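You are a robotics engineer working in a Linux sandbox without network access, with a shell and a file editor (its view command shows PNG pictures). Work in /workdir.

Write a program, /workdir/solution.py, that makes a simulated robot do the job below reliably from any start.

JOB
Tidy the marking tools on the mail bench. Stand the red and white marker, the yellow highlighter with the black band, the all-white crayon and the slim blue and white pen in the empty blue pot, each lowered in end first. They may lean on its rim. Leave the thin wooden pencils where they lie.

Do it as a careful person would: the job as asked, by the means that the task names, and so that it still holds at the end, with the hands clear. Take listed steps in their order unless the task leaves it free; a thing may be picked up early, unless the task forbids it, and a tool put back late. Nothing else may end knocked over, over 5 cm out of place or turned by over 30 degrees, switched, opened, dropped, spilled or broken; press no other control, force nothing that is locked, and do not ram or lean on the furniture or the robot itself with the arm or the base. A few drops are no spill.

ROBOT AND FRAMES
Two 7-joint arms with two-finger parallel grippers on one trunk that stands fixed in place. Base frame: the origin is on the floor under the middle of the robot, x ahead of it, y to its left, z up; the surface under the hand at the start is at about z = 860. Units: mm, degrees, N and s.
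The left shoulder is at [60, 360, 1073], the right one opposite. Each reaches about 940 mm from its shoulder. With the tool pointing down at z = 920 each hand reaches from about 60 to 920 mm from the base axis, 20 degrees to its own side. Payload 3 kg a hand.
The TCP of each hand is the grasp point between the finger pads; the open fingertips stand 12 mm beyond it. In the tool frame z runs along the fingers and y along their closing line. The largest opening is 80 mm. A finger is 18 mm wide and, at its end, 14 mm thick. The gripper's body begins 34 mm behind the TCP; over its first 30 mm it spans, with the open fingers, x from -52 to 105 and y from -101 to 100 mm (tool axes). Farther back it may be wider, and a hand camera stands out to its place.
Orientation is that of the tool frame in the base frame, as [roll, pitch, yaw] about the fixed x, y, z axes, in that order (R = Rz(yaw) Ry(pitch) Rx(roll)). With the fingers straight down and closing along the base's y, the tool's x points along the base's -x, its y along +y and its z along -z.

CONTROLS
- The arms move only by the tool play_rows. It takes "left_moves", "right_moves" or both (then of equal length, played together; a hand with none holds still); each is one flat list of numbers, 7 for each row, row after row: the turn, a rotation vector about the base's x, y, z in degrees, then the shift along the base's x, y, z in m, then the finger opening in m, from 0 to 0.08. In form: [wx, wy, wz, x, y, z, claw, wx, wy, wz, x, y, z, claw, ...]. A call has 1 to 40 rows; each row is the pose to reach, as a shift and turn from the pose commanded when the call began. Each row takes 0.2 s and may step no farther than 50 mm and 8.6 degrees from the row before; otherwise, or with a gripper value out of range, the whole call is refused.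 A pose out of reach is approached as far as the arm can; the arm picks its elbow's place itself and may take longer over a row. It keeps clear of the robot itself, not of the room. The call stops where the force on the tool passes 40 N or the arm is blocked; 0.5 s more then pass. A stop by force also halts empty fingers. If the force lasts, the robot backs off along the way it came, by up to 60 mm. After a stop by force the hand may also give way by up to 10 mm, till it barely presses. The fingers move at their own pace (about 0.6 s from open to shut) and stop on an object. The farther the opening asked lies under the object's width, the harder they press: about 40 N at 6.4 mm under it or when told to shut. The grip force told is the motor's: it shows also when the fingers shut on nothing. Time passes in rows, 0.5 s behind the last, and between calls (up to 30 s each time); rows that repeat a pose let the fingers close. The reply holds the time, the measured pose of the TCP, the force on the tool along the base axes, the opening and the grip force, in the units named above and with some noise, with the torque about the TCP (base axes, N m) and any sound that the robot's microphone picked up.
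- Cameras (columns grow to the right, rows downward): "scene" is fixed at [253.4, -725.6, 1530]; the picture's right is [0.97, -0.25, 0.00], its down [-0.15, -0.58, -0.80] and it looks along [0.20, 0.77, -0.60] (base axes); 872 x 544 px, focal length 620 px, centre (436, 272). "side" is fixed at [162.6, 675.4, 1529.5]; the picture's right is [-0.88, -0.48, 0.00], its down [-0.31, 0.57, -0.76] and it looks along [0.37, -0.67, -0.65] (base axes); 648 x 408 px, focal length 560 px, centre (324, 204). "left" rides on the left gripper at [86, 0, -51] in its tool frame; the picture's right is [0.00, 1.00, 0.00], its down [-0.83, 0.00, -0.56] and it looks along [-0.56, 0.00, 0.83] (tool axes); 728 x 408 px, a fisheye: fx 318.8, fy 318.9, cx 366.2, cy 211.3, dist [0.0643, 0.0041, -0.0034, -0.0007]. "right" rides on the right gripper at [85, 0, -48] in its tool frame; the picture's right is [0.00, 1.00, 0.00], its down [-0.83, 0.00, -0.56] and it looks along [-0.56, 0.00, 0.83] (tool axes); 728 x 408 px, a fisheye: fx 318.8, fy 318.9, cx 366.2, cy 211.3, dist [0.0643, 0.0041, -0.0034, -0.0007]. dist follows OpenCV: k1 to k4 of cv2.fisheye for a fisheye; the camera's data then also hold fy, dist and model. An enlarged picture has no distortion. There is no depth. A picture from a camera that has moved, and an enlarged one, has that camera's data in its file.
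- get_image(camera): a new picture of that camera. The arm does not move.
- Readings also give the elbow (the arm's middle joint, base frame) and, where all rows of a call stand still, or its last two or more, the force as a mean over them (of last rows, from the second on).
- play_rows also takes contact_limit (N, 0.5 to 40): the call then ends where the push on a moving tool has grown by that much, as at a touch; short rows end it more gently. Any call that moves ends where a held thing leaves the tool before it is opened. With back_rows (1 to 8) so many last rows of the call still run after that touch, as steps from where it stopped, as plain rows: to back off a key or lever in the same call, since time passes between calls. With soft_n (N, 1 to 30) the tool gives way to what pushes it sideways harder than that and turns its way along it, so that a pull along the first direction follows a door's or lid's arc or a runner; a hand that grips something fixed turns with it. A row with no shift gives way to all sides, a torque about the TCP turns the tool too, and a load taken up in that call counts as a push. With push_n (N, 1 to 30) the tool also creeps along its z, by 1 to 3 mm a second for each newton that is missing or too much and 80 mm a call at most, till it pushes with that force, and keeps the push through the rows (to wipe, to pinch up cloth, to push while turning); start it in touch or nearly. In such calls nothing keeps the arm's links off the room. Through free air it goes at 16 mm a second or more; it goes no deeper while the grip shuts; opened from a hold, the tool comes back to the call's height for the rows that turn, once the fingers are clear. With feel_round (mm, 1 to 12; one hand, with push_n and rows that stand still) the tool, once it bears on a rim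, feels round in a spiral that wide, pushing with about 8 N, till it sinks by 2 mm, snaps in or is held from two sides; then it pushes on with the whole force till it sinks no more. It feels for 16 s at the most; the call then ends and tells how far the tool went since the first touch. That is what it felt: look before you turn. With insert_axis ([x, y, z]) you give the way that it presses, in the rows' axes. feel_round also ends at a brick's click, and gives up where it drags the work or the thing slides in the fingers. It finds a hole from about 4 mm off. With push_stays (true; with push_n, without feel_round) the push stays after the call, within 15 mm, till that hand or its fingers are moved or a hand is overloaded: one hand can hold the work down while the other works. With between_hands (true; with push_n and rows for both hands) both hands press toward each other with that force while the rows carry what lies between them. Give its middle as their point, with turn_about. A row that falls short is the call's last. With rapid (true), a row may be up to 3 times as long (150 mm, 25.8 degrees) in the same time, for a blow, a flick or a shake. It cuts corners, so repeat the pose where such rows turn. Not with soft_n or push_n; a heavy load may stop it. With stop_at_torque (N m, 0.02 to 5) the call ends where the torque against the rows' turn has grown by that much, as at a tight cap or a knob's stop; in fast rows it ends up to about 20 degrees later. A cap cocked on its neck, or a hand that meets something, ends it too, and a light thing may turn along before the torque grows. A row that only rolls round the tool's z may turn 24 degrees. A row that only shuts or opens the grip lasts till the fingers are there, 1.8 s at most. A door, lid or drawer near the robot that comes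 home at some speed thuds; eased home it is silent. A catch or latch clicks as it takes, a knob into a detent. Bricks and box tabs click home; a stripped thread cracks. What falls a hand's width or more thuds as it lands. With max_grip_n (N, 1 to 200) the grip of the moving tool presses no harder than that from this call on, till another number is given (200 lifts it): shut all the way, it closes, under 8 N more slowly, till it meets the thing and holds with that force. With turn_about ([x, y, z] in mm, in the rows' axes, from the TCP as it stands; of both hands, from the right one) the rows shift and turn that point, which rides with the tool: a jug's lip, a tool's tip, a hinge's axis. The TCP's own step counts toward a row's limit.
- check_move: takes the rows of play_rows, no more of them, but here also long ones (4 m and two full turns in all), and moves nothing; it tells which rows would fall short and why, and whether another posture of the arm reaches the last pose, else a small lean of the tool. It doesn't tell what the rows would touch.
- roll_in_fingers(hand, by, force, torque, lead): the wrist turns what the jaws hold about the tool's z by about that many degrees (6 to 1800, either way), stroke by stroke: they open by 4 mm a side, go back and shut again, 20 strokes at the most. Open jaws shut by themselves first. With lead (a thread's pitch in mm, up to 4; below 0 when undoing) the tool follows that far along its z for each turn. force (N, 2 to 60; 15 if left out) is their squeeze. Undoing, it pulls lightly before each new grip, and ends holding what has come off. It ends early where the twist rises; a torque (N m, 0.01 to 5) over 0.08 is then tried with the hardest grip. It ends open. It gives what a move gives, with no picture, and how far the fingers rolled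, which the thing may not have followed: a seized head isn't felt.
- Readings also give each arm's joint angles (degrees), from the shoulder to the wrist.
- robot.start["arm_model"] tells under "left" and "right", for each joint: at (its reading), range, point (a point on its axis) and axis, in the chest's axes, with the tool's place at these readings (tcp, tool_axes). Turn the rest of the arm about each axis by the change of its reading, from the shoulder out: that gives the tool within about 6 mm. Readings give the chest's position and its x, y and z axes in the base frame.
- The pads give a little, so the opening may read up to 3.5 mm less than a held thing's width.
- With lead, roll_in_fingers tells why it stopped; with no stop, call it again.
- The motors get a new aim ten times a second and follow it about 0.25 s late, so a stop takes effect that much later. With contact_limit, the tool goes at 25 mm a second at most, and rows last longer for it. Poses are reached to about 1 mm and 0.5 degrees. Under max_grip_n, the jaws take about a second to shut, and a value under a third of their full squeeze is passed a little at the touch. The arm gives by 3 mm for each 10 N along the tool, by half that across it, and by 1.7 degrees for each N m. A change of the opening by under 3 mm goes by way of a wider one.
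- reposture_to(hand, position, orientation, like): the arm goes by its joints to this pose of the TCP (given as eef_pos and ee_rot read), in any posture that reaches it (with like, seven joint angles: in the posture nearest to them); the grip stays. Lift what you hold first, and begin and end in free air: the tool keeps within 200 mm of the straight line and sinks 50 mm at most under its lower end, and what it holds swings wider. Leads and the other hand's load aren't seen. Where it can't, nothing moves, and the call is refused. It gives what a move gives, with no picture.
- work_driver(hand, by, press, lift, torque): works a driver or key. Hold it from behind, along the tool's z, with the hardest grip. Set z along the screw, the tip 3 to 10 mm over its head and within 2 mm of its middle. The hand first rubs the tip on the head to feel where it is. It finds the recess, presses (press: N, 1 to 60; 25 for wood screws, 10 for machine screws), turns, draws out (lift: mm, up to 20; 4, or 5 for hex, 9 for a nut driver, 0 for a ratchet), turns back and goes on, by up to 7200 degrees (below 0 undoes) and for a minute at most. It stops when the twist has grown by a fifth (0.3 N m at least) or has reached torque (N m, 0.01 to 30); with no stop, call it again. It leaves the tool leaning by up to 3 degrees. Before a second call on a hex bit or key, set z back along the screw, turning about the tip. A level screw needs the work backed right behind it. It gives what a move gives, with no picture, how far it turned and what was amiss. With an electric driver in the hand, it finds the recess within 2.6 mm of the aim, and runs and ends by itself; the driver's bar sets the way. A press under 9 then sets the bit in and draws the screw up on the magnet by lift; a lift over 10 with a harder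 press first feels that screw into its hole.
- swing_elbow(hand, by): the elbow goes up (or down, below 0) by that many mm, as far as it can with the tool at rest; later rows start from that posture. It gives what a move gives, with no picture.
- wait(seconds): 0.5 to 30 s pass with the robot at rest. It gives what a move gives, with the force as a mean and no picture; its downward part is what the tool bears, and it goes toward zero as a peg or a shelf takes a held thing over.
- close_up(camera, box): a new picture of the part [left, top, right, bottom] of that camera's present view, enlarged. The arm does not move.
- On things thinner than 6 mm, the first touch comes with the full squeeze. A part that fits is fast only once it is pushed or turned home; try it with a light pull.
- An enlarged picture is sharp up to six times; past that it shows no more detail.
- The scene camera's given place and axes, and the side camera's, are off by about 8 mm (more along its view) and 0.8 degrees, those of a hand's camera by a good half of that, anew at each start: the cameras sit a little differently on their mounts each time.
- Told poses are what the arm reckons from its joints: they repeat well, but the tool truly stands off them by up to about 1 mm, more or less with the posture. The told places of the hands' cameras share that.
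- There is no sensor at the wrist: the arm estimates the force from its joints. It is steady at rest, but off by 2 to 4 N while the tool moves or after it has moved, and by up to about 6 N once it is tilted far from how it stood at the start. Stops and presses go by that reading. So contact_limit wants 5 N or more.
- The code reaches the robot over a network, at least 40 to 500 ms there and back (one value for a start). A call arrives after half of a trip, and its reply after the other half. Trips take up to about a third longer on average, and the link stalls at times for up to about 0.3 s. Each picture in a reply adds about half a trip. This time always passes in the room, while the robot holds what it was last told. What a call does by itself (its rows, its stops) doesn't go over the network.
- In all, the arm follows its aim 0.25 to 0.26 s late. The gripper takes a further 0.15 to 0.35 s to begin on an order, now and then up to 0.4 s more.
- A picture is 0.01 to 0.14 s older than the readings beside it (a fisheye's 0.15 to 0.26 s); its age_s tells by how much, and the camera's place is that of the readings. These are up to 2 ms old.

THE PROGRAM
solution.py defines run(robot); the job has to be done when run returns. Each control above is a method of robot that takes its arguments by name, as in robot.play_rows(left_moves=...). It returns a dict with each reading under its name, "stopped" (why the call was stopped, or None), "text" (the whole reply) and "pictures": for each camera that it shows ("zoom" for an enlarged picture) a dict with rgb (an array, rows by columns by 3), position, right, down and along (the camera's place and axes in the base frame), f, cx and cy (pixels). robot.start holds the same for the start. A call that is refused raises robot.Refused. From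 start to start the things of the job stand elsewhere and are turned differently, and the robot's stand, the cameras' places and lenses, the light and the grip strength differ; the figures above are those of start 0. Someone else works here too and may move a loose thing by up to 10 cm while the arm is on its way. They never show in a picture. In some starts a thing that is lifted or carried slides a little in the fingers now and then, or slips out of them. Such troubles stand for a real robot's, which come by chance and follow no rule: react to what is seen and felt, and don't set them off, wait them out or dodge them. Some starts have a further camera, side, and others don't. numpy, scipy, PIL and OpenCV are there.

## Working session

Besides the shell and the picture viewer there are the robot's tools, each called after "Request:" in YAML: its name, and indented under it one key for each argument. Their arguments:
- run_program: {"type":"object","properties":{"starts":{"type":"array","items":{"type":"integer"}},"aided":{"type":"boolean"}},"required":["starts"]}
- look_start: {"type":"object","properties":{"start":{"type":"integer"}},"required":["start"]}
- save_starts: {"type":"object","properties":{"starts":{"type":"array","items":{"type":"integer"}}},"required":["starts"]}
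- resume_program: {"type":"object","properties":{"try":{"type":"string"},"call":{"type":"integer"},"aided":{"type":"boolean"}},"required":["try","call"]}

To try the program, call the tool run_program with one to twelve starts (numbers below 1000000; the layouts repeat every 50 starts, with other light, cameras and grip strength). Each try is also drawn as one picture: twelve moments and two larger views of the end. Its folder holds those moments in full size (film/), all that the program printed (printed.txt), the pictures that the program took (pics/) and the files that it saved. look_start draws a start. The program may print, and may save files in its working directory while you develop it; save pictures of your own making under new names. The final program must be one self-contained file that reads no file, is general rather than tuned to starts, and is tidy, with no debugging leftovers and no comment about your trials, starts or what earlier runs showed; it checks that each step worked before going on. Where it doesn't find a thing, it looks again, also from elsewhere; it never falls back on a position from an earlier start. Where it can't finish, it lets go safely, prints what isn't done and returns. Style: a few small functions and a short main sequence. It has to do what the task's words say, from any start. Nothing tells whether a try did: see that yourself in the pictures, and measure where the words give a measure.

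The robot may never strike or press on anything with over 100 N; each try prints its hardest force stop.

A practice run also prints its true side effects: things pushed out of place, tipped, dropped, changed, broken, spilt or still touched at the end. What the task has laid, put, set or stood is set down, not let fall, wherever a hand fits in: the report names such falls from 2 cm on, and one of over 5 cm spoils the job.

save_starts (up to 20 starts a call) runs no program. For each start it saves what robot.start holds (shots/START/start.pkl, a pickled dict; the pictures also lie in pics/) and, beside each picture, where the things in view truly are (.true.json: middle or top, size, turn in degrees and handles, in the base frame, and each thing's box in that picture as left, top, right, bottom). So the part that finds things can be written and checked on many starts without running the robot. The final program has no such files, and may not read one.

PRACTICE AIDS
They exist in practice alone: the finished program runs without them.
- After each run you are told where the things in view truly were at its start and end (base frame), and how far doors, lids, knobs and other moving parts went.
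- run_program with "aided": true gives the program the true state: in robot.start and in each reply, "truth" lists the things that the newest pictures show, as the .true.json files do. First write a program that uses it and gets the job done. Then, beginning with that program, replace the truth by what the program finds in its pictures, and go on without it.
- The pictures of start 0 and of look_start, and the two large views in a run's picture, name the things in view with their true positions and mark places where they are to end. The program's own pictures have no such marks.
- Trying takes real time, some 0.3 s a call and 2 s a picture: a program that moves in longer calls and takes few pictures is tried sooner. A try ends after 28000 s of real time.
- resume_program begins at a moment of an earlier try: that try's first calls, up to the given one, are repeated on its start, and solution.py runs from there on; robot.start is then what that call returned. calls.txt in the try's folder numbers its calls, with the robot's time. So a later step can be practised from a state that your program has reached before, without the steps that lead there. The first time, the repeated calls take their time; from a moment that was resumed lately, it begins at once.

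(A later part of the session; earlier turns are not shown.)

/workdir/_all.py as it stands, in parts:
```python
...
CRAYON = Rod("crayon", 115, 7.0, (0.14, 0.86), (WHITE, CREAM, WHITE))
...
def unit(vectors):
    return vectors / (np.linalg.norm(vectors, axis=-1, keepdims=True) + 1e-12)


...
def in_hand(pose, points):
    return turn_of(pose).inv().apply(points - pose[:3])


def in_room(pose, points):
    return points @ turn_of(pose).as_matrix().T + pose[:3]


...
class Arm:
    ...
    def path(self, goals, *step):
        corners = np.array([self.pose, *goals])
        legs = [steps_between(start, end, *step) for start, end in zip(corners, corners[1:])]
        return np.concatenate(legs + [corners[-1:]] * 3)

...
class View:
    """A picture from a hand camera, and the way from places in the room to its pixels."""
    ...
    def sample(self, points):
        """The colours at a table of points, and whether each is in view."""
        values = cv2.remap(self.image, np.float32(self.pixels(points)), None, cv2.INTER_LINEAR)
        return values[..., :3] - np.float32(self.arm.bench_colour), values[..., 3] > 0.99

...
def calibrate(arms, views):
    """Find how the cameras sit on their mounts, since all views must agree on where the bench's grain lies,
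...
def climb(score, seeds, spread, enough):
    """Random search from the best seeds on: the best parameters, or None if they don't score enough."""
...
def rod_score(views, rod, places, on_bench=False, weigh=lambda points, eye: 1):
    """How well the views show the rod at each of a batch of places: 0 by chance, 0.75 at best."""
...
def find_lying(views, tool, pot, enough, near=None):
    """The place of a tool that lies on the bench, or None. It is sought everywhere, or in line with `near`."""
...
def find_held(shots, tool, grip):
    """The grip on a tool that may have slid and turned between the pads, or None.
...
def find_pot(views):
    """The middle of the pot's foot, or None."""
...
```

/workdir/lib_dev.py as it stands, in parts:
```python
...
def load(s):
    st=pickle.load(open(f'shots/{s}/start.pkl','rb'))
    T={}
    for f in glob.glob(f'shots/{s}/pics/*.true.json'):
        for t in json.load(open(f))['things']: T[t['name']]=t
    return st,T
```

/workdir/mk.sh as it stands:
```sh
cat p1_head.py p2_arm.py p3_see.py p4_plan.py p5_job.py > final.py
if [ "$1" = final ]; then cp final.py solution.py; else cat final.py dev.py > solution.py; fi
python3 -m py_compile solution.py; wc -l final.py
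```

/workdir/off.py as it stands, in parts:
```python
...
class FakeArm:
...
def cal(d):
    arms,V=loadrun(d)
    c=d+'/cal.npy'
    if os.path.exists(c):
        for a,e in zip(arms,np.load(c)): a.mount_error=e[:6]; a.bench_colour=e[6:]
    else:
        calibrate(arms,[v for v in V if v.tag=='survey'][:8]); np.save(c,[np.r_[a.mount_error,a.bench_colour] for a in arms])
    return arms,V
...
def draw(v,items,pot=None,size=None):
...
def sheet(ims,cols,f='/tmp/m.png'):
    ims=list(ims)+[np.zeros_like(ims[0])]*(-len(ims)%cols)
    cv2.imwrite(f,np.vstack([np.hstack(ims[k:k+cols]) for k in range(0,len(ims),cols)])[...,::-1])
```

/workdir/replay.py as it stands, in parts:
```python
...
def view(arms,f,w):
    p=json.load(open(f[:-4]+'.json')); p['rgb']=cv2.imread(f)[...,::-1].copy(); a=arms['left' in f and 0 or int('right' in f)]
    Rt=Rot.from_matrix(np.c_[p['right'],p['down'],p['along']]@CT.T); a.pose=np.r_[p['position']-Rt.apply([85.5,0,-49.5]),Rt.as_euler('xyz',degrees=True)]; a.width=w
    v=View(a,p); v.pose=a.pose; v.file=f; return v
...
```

View /tmp/m.png

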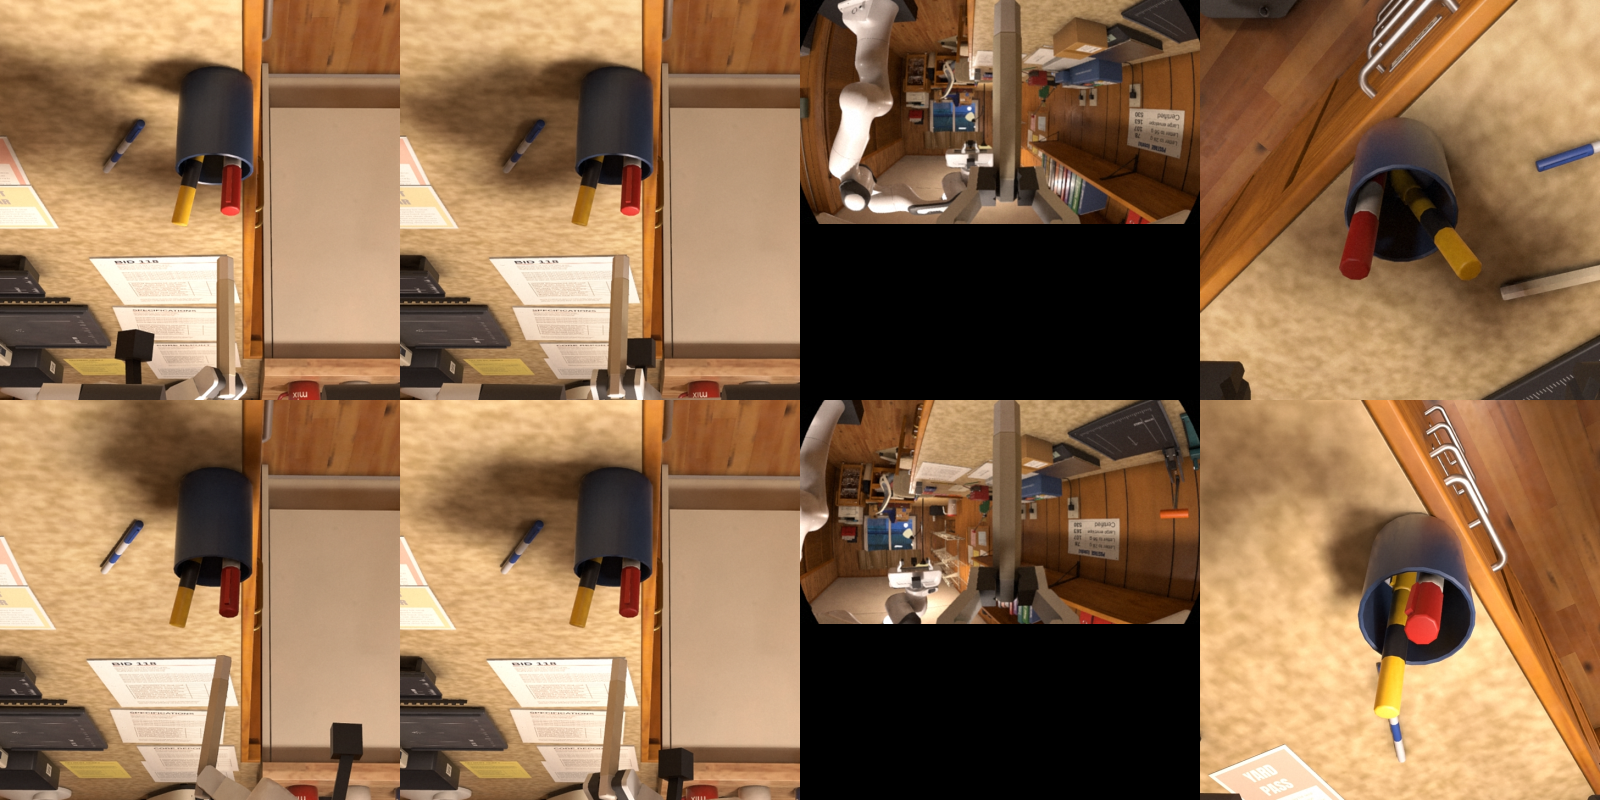

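```bash
cd /workdir && cat > t33.py <<'E'
from replay import *
import replay
np.set_printoptions(precision=1,suppress=True)
d='runs/019_start641'; arms=[FakeArm('left'),FakeArm('right')]
fs=sorted(f for f in glob.glob(d+'/pics/*.png') if not os.path.basename(f).startswith('000_'))
V=[view(arms,f,80) for f in fs[:8]]; calibrate(arms,V); pot=find_pot(V); e=find_lying(V,CRAYON,pot,0)
def g(n,w,arm=None):
    f=f'{d}/pics/{n}.png'; return view(arms if arm is None else [arms[arm]]*2,f,w)
for n in '146_left','148_left': e=find_lying([g(n,32)],CRAYON,pot,0,near=e)
grip=in_hand(g('151_left',32).pose,e)*[1,0,1]; print('grip',grip.ravel())
print('pot',pot,find_pot([g(n,80,0) for n in('130_zoom','132_zoom','134_zoom','137_zoom')]),find_pot([g(n,80,1) for n in('172_zoom','174_zoom','176_zoom','178_zoom')]))
ims=[]
for a,b,c in (('158_zoom','161_zoom','162_left'),('186_zoom','188_zoom','189_left')):
    o=g(c,12); A,B=g(a,80,1),g(b,80,1); best=None
    for t in -60,-30,30,60:
        p=o.pose+[0,0,0,0,0,t]; r=find_held([(A,p),(B,o.pose),(o,o.pose)],CRAYON,grip)
        if best is None or S['s']>best[0]: best=S['s'],t,r,p
    print(best[:2],best[2].ravel(),o.pose); grip=best[2]
    ims+=[draw(v,[(CRAYON,in_room(p,grip))],size=530) for v,p in((A,best[3]),(B,o.pose),(o,o.pose))]
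sheet(ims,3)
E
OMP_NUM_THREADS=1 python3 t33.py
```

```text
grip [-14.4  -0.    3.4  86.4  -0.   58.8]
pot [427.7  89.2 860. ] [427.6  88.9 860. ] [427.1  89.9 860. ]
(0.25, -60) [-17.9  -0.    7.9  82.   -0.   64.8] [ 419.9  106.5 1133.6 -178.5   59.4  101.1]
(0.26, 30) [-15.   -0.    3.2  86.   -0.   58.1] [ 421.7   99.2 1134.3  179.7   53.9  120.1]
```

View /tmp/m.png

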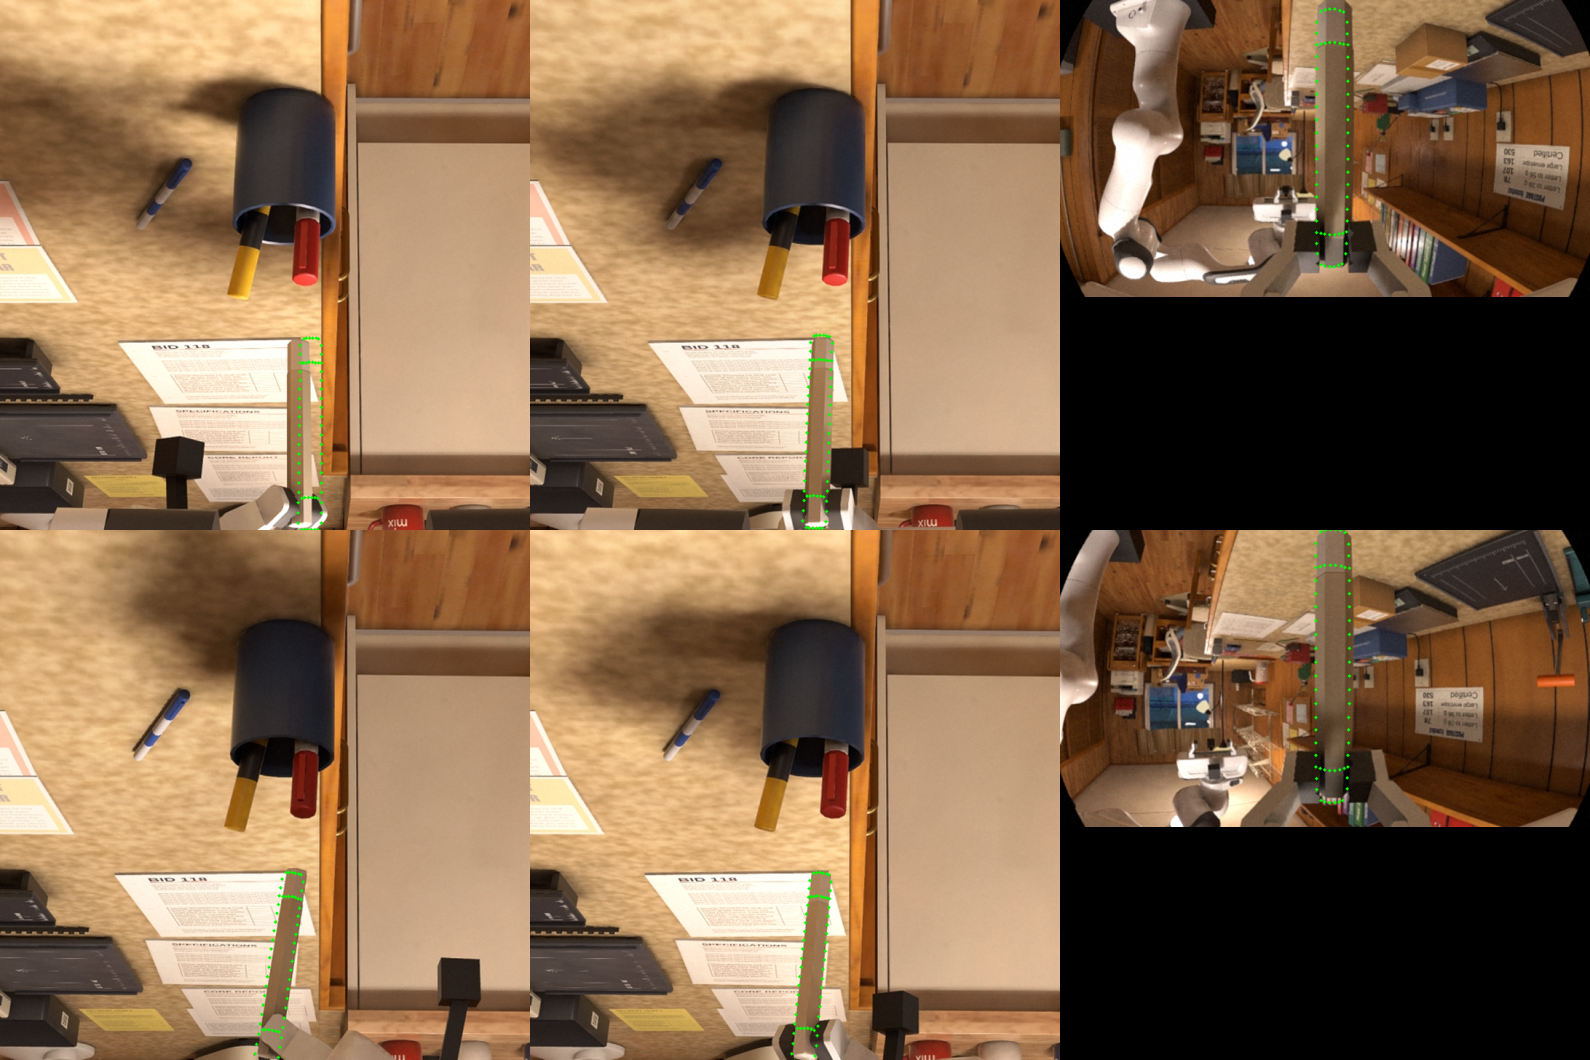

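```bash
cd /workdir && cat > t34.py <<'E'
# collect held-crayon cases
from off import *
d=sys.argv[1]; arms,V=cal(d); C=[]
for i,v in enumerate(V):
    if v.tag.endswith('crayon') and v.tag.split()[0] in('check_grip','stand','see_grip') and 'lumber crayon' in v.truth:
        if int(d[5:8])>=18: shots=[(w,np.array(w.log['poses'][v.arm.name])) for w in V[i-2:i] if w.tag=='watch']
        else: shots=[(V[i+1],v.pose)]
        shots.append((v,v.pose))
        C.append((d,[(w.picture,w.arm.mount_error,w.arm.bench_colour,w.pose,w.log['widths'][w.arm.name],p) for w,p in shots],np.array(v.log['grip']),in_hand(v.pose,np.array(v.truth['lumber crayon']['centre']))))
pickle.dump(C,open('/tmp/held_%s.pkl'%d[5:],'wb'))
E
rm -f /tmp/held_*; for d in runs/01[0-3578]_*; do [ -f $d/log.json ] && OMP_NUM_THREADS=1 python3 t34.py $d 2>&1 | tail -1; done
cat >> t33.py <<'E'
o=g('162_left',12); A,B=g('158_zoom',80,1),g('161_zoom',80,1); g0=np.array([[-14.4,0,3.4],[86.4,0,58.8]])
pickle.dump([(d,[(w.picture,w.arm.mount_error,w.arm.bench_colour,w.pose,wd,p) for w,wd,p in((A,80,o.pose-[0,0,0,0,0,60]),(B,80,o.pose),(o,12,o.pose))],g0,np.array([35.5,0,30.7]))],open('/tmp/held_019.pkl','wb'))
E
OMP_NUM_THREADS=1 python3 t33.py >/dev/null
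cat > t35.py <<'E'
from off import *
np.set_printoptions(precision=1,suppress=True,linewidth=200)
def fh(shots,tool,grip,wown=1,pen=(0.002,0.01,0.002,0.001)):
    grips=lambda s: grip @ Rot.from_euler("y", s[..., 3:], degrees=True).as_matrix() + s[..., None, :3]
    W=[1]*(len(shots)-1)+[wown]
    score=lambda s: np.average([rod_score([v],tool,in_room(p,grips(s))) for v,p in shots],axis=0,weights=W)-np.abs(s)@pen
    b=climb(score,list(product(range(-18,19,6),[0],range(-18,19,6),range(-60,61,2))),[3,2,3,2],-9); return grips(b[None])[0],score(b[None])[0]
VAR=eval(sys.argv[1]); E=[]
for f in sorted(glob.glob('/tmp/held_*.pkl')):
    for d,sh,grip,c in pickle.load(open(f,'rb')):
        shots=[]
        for pic,me,bc,pose,w,p in sh:
            a=FakeArm('left'); a.mount_error,a.bench_colour,a.pose,a.width=me,bc,pose,w; shots.append((View(a,pic),p))
        top,tip=sorted(grip,key=np.linalg.norm); n=np.cross(unit(tip-top),[0,1,0]); row=[]; sc=[]
        for r,k in VAR:
            g,s=fh(shots,CRAYON._replace(**r),grip,**k); row.append((g.mean(0)-c)@n); sc.append(round(float(s),2))
        E.append(row); print(d[5:],len(shots),'%.1f'%((grip.mean(0)-c)@n),np.array(row),sc,flush=True)
E=np.array(E); print('mean',E.mean(0),'rms',np.sqrt((E**2).mean(0)))
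E
OMP_NUM_THREADS=1 timeout 400 python3 t35.py "[({},{}),(dict(radius=6.5),{}),({},dict(wown=.4)),(dict(radius=6.5),dict(wown=.4))]"
```

```text
011_start55 2 -0.0 [ 0.  -0.3 -0.2 -0.4] [0.25, 0.24, 0.23, 0.23]
011_start57 2 0.6 [-3.3  6.6 -3.  -3.7] [0.17, 0.17, 0.2, 0.19]
011_start59 2 -3.5 [ 2.9  0.2 -2.9 -0. ] [0.1, 0.11, 0.13, 0.13]
011_start60 2 -2.7 [ 0.3 -0.4  0.2 -0.3] [0.15, 0.16, 0.18, 0.18]
011_start67 2 0.8 [1.2 3.  1.2 3.1] [0.19, 0.19, 0.19, 0.19]
011_start68 2 -3.3 [ 1.4 -0.9  0.2 -0.9] [0.18, 0.17, 0.19, 0.18]
012_start100 2 -2.3 [2.  1.5 1.9 1.5] [0.14, 0.14, 0.15, 0.15]
012_start103 2 -0.0 [2.1 0.9 2.1 3.2] [0.29, 0.27, 0.3, 0.28]
012_start105 2 -1.6 [-0.2 -0.4 -0.  -0.3] [0.23, 0.21, 0.2, 0.19]
012_start108 2 -0.5 [2.2 1.7 2.  1.6] [0.14, 0.14, 0.17, 0.17]
012_start111 2 0.1 [1.2 1.2 1.2 0.7] [0.26, 0.24, 0.29, 0.27]
012_start112 2 0.3 [1.1 0.9 1.1 0.7] [0.23, 0.23, 0.24, 0.23]
012_start114 2 0.4 [-0.5 -0.7 -0.5 -0.1] [0.14, 0.14, 0.15, 0.14]
012_start116 2 -0.5 [4.1 0.4 4.3 1.9] [0.2, 0.18, 0.22, 0.2]
012_start119 2 0.5 [0.5 0.6 0.5 0.6] [0.12, 0.11, 0.07, 0.06]
012_start152 2 1.0 [3.6 2.4 3.5 2.1] [0.21, 0.25, 0.25, 0.3]
015_start21 2 -0.0 [0.2 0.3 0.3 0.5] [0.24, 0.26, 0.27, 0.27]
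015_start23 2 1.0 [-1.  -1.9 -0.6 -1.4] [0.23, 0.22, 0.25, 0.24]
015_start26 2 0.3 [-0.4 -0.5 -0.4  1. ] [0.15, 0.15, 0.15, 0.14]
017_start39 2 -2.1 [-2.1 -1.3 -1.9 -1.7] [0.3, 0.32, 0.35, 0.36]
017_start40 2 -4.0 [-0.2 -0.6 -0.1 -0.7] [0.24, 0.25, 0.27, 0.28]
017_start43 2 1.8 [10.9  4.6 14.5 10.8] [0.28, 0.27, 0.26, 0.25]
017_start43 2 11.5 [15.8 10.  16.3 12.1] [0.28, 0.26, 0.26, 0.24]
017_start43 2 0.4 [0.3 0.6 0.3 0.9] [0.12, 0.1, 0.16, 0.14]
018_start122 3 -2.8 [-0.7 -0.2 -1.8 -0.8] [0.17, 0.18, 0.17, 0.18]
018_start128 3 0.6 [0.2 0.1 0.3 0.3] [0.23, 0.22, 0.24, 0.23]
018_start137 3 0.1 [2.1 2.7 2.4 2.9] [0.18, 0.19, 0.17, 0.18]
018_start39 3 0.3 [-0.6  0.2 -1.  -1. ] [0.28, 0.28, 0.32, 0.31]
018_start43 3 1.5 [-2.1 -2.4 -2.  -2.1] [0.21, 0.2, 0.23, 0.22]
019_start641 3 0.1 [ 6.5  6.3 -2.   6.4] [0.25, 0.26, 0.23, 0.24]
mean [1.6 1.2 1.2 1.2] rms [4.1 2.9 4.3 3.5]
```

```bash
cd /workdir && cat > t36.py <<'E'
from off import *
np.set_printoptions(precision=2,suppress=True,linewidth=200)
A=[]
for f in sorted(glob.glob('/tmp/held_*.pkl')):
    for d,sh,grip,c in pickle.load(open(f,'rb')):
        if np.linalg.norm(grip.mean(0)-c)>5: continue
        row=[]
        for pic,me,bc,pose,w,p in sh[-2:]:
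            a=FakeArm('left'); a.mount_error,a.bench_colour,a.pose,a.width=me,bc,pose,w; v=View(a,pic)
            e=in_room(p,grip-grip.mean(0)+c); line=np.linspace(*e,30)[7:-7]; ac=unit(np.cross(e[1]-e[0],e[0]-v.eye))
            col,seen=v.sample(line+np.array([-3.5,0,3.5])[:,None,None]*ac); row+=[*np.median(col[seen],axis=0)]
        A.append(row)
A=np.array(A); print(np.percentile(A,[0,10,50,90,100],axis=0))
E
OMP_NUM_THREADS=1 python3 t36.py
OMP_NUM_THREADS=1 timeout 400 python3 t35.py "[({},dict(pen=(.004,.01,.004,.001))),*[(dict(radius=r,colours=np.add(CRAYON.colours,o)),{}) for o in ((-.7,.06,.08),(-.7,.11,.13)) for r in (7,6.6)]]"
```

```text
[[  nan   nan   nan -0.72 -0.02 -0.07]
 [  nan   nan   nan -0.6   0.   -0.03]
 [  nan   nan   nan -0.44  0.07  0.06]
 [  nan   nan   nan -0.21  0.09  0.13]
 [  nan   nan   nan -0.12  0.13  0.19]]
011_start55 2 -0.0 [-0.1  0.7  0.3  0.7  0.3] [0.25, 0.32, 0.3, 0.3, 0.28]
011_start57 2 0.6 [-3.3 -3.  -3.3 -0.8  1.3] [0.16, 0.2, 0.2, 0.23, 0.25]
011_start59 2 -3.5 [ 0.4  2.8  0.1  0.7 -0.1] [0.09, 0.24, 0.26, 0.32, 0.34]
011_start60 2 -2.7 [ 0.2  0.  -0.1  4.4  4.3] [0.15, 0.23, 0.25, 0.27, 0.3]
011_start67 2 0.8 [ 1.2 -0.  -1.1  5.8  6.3] [0.19, 0.28, 0.28, 0.34, 0.36]
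011_start68 2 -3.3 [ 0.6 -6.6 -6.9 -5.9 -0.1] [0.17, 0.23, 0.24, 0.26, 0.29]
012_start100 2 -2.3 [1.3 1.9 1.6 1.8 1.9] [0.13, 0.27, 0.26, 0.32, 0.32]
012_start103 2 -0.0 [2.2 1.9 1.4 2.3 2.3] [0.28, 0.32, 0.3, 0.31, 0.33]
012_start105 2 -1.6 [-0.2 -0.3 -0.4 -0.2  0.1] [0.23, 0.32, 0.3, 0.31, 0.28]
012_start108 2 -0.5 [1.  1.9 2.2 1.9 1.5] [0.14, 0.25, 0.25, 0.3, 0.3]
012_start111 2 0.1 [1.  2.2 1.2 2.4 1.9] [0.25, 0.3, 0.3, 0.29, 0.3]
012_start112 2 0.3 [1.1 1.3 1.  4.5 4. ] [0.22, 0.26, 0.26, 0.27, 0.27]
012_start114 2 0.4 [-0.3 -0.3 -0.1 -0.2 -0.2] [0.14, 0.3, 0.3, 0.36, 0.35]
012_start116 2 -0.5 [1.2 3.7 1.8 3.7 1.8] [0.19, 0.29, 0.28, 0.31, 0.32]
012_start119 2 0.5 [0.5 0.4 0.4 0.4 0. ] [0.11, 0.13, 0.13, 0.12, 0.13]
012_start152 2 1.0 [3.2 3.1 2.6 0.  2.5] [0.19, 0.25, 0.28, 0.25, 0.27]
015_start21 2 -0.0 [0.2 0.5 0.4 0.3 0.3] [0.24, 0.36, 0.35, 0.34, 0.33]
015_start23 2 1.0 [-1.  -0.6 -1.1  3.8  2.9] [0.23, 0.26, 0.26, 0.28, 0.3]
015_start26 2 0.3 [-0.5 -0.6 -0.3 -0.  -0.2] [0.15, 0.2, 0.21, 0.23, 0.24]
017_start39 2 -2.1 [-1.9 -2.2 -1.6 -2.  -1.8] [0.3, 0.35, 0.36, 0.32, 0.3]
017_start40 2 -4.0 [-0.2 -2.  -0.8 -2.6 -1.1] [0.23, 0.28, 0.28, 0.27, 0.3]
017_start43 2 1.8 [11.  14.5 10.6  2.4  3.5] [0.27, 0.32, 0.31, 0.3, 0.3]
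017_start43 2 11.5 [12.2 16.  14.7 13.6 13.4] [0.27, 0.28, 0.28, 0.25, 0.26]
017_start43 2 0.4 [ 0.3 -0.3 -1.5 -0.2 -1.4] [0.12, 0.24, 0.22, 0.3, 0.3]
018_start122 3 -2.8 [-1.2 -1.5 -1.4 -1.9 -1.4] [0.17, 0.28, 0.29, 0.31, 0.33]
018_start128 3 0.6 [ 0.2  0.5 -2.9  9.6  8.1] [0.23, 0.2, 0.2, 0.19, 0.19]
018_start137 3 0.1 [2.1 2.1 2.8 1.4 1.2] [0.17, 0.25, 0.25, 0.26, 0.27]
018_start39 3 0.3 [-0.6 -0.5 -0.8 -0.9 -1.2] [0.28, 0.32, 0.31, 0.28, 0.26]
018_start43 3 1.5 [-0.7 -0.8 -1.4 -0.5 -1.3] [0.2, 0.28, 0.29, 0.31, 0.33]
019_start641 3 0.1 [ 6.6  6.6  6.4 -2.  -2.3] [0.23, 0.28, 0.29, 0.26, 0.25]
mean [1.2 1.4 0.8 1.4 1.6] rms [3.5 4.6 4.  3.9 3.6]
numpy/_core/fromnumeric.py:3860: RuntimeWarning: Mean of empty slice.
  return _methods._mean(a, axis=axis, dtype=dtype,
numpy/_core/_methods.py:136: RuntimeWarning: invalid value encountered in divide
  ret = um.true_divide(
```

```bash
cd /workdir && sh mk.sh final && awk 'length>120' solution.py; cmp final.py solution.py; diff sol_v3_11of12.py solution.py; python3 -c "
import random; random.seed(2412); print([l+50*random.randrange(20,2000) for l in random.sample(range(50),24)])"
```

```text
876 final.py
10c10
< from itertools import combinations, product
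---
> from itertools import combinations, permutations, product
573c573
<     """The pose to which a tool is lifted: well in from the bench's edge, unless something is in the way."""
---
>     """The pose to which a tool is lifted: over the middle of the bench's clear part, unless something is in the way."""
575c575,576
<     lift = np.array([max(bench.front + 100 - line[:, 0].mean(), 0), 0, TRAVEL - grasp[2]])
---
>     depth = line[:, 0].mean() - bench.front
>     lift = np.array([np.clip(depth, 100, 140) - depth, 0, TRAVEL - grasp[2]])
648c649,664
<         options.append((ease + 0.02 * inset, arm, route, tilt, inset))
---
>         options.append((ease + 0.02 * inset + 0.02 * arm.side * grasp[1], arm, route, tilt, inset))
>     return best_route(bench, options)
> 
> 
> def plan_push(bench, tool):
>     """Choose how shut fingers slide a tool lengthwise to where it has more room: (arm, poses), or None."""
>     options = []
>     for (near, far), tilt, aside, yaw in product(permutations(bench.lying[tool]), (30, 45), (0, 6, 12), YAWS):
>         along = unit(far - near)
>         start = np.r_[(near - 25 * along - aside * heading(yaw))[:2], BENCH + 17, 180, -tilt, yaw]
>         stop, ahead = shifted(start, 70 * along), far + np.outer([30, 50, 70], along)
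>         route = [raised(start), start, stop, raised(stop)]
>         room = hand_gap(bench, np.concatenate(np.linspace(route[:-1], route[1:], 8)), 0, tool).min()
>         if room > 0 and ahead[:, 0].min() > bench.front:
>             merit = min(room, 5) - 0.5 * aside + 0.3 * min(gap_to_things(bench, ahead, tool).min(), 60)
>             options += [(merit + 0.02 * arm.side * start[1], arm, route) for arm in bench.arms]
818a835,845
> def push_free(bench, tool):
>     """Slide a tool for which no grasp has room out into the open."""
>     plan = plan_push(bench, tool)
>     if plan is not None:
>         arm, (above, start, stop, _) = plan
>         if arm.move(above, opening=0):
>             arm.move(start, stop, contact_limit=8)
>         arm.failed_grasps.append(start)
>         park(bench, arm)
> 
> 
823a851
>         push_free(bench, tool)
[54921, 78330, 44351, 62842, 26764, 18174, 20579, 50570, 20240, 6611, 79597, 64877, 27899, 6034, 99585, 38257, 53478, 15368, 31445, 42726, 51600, 14403, 6673, 14988]
```

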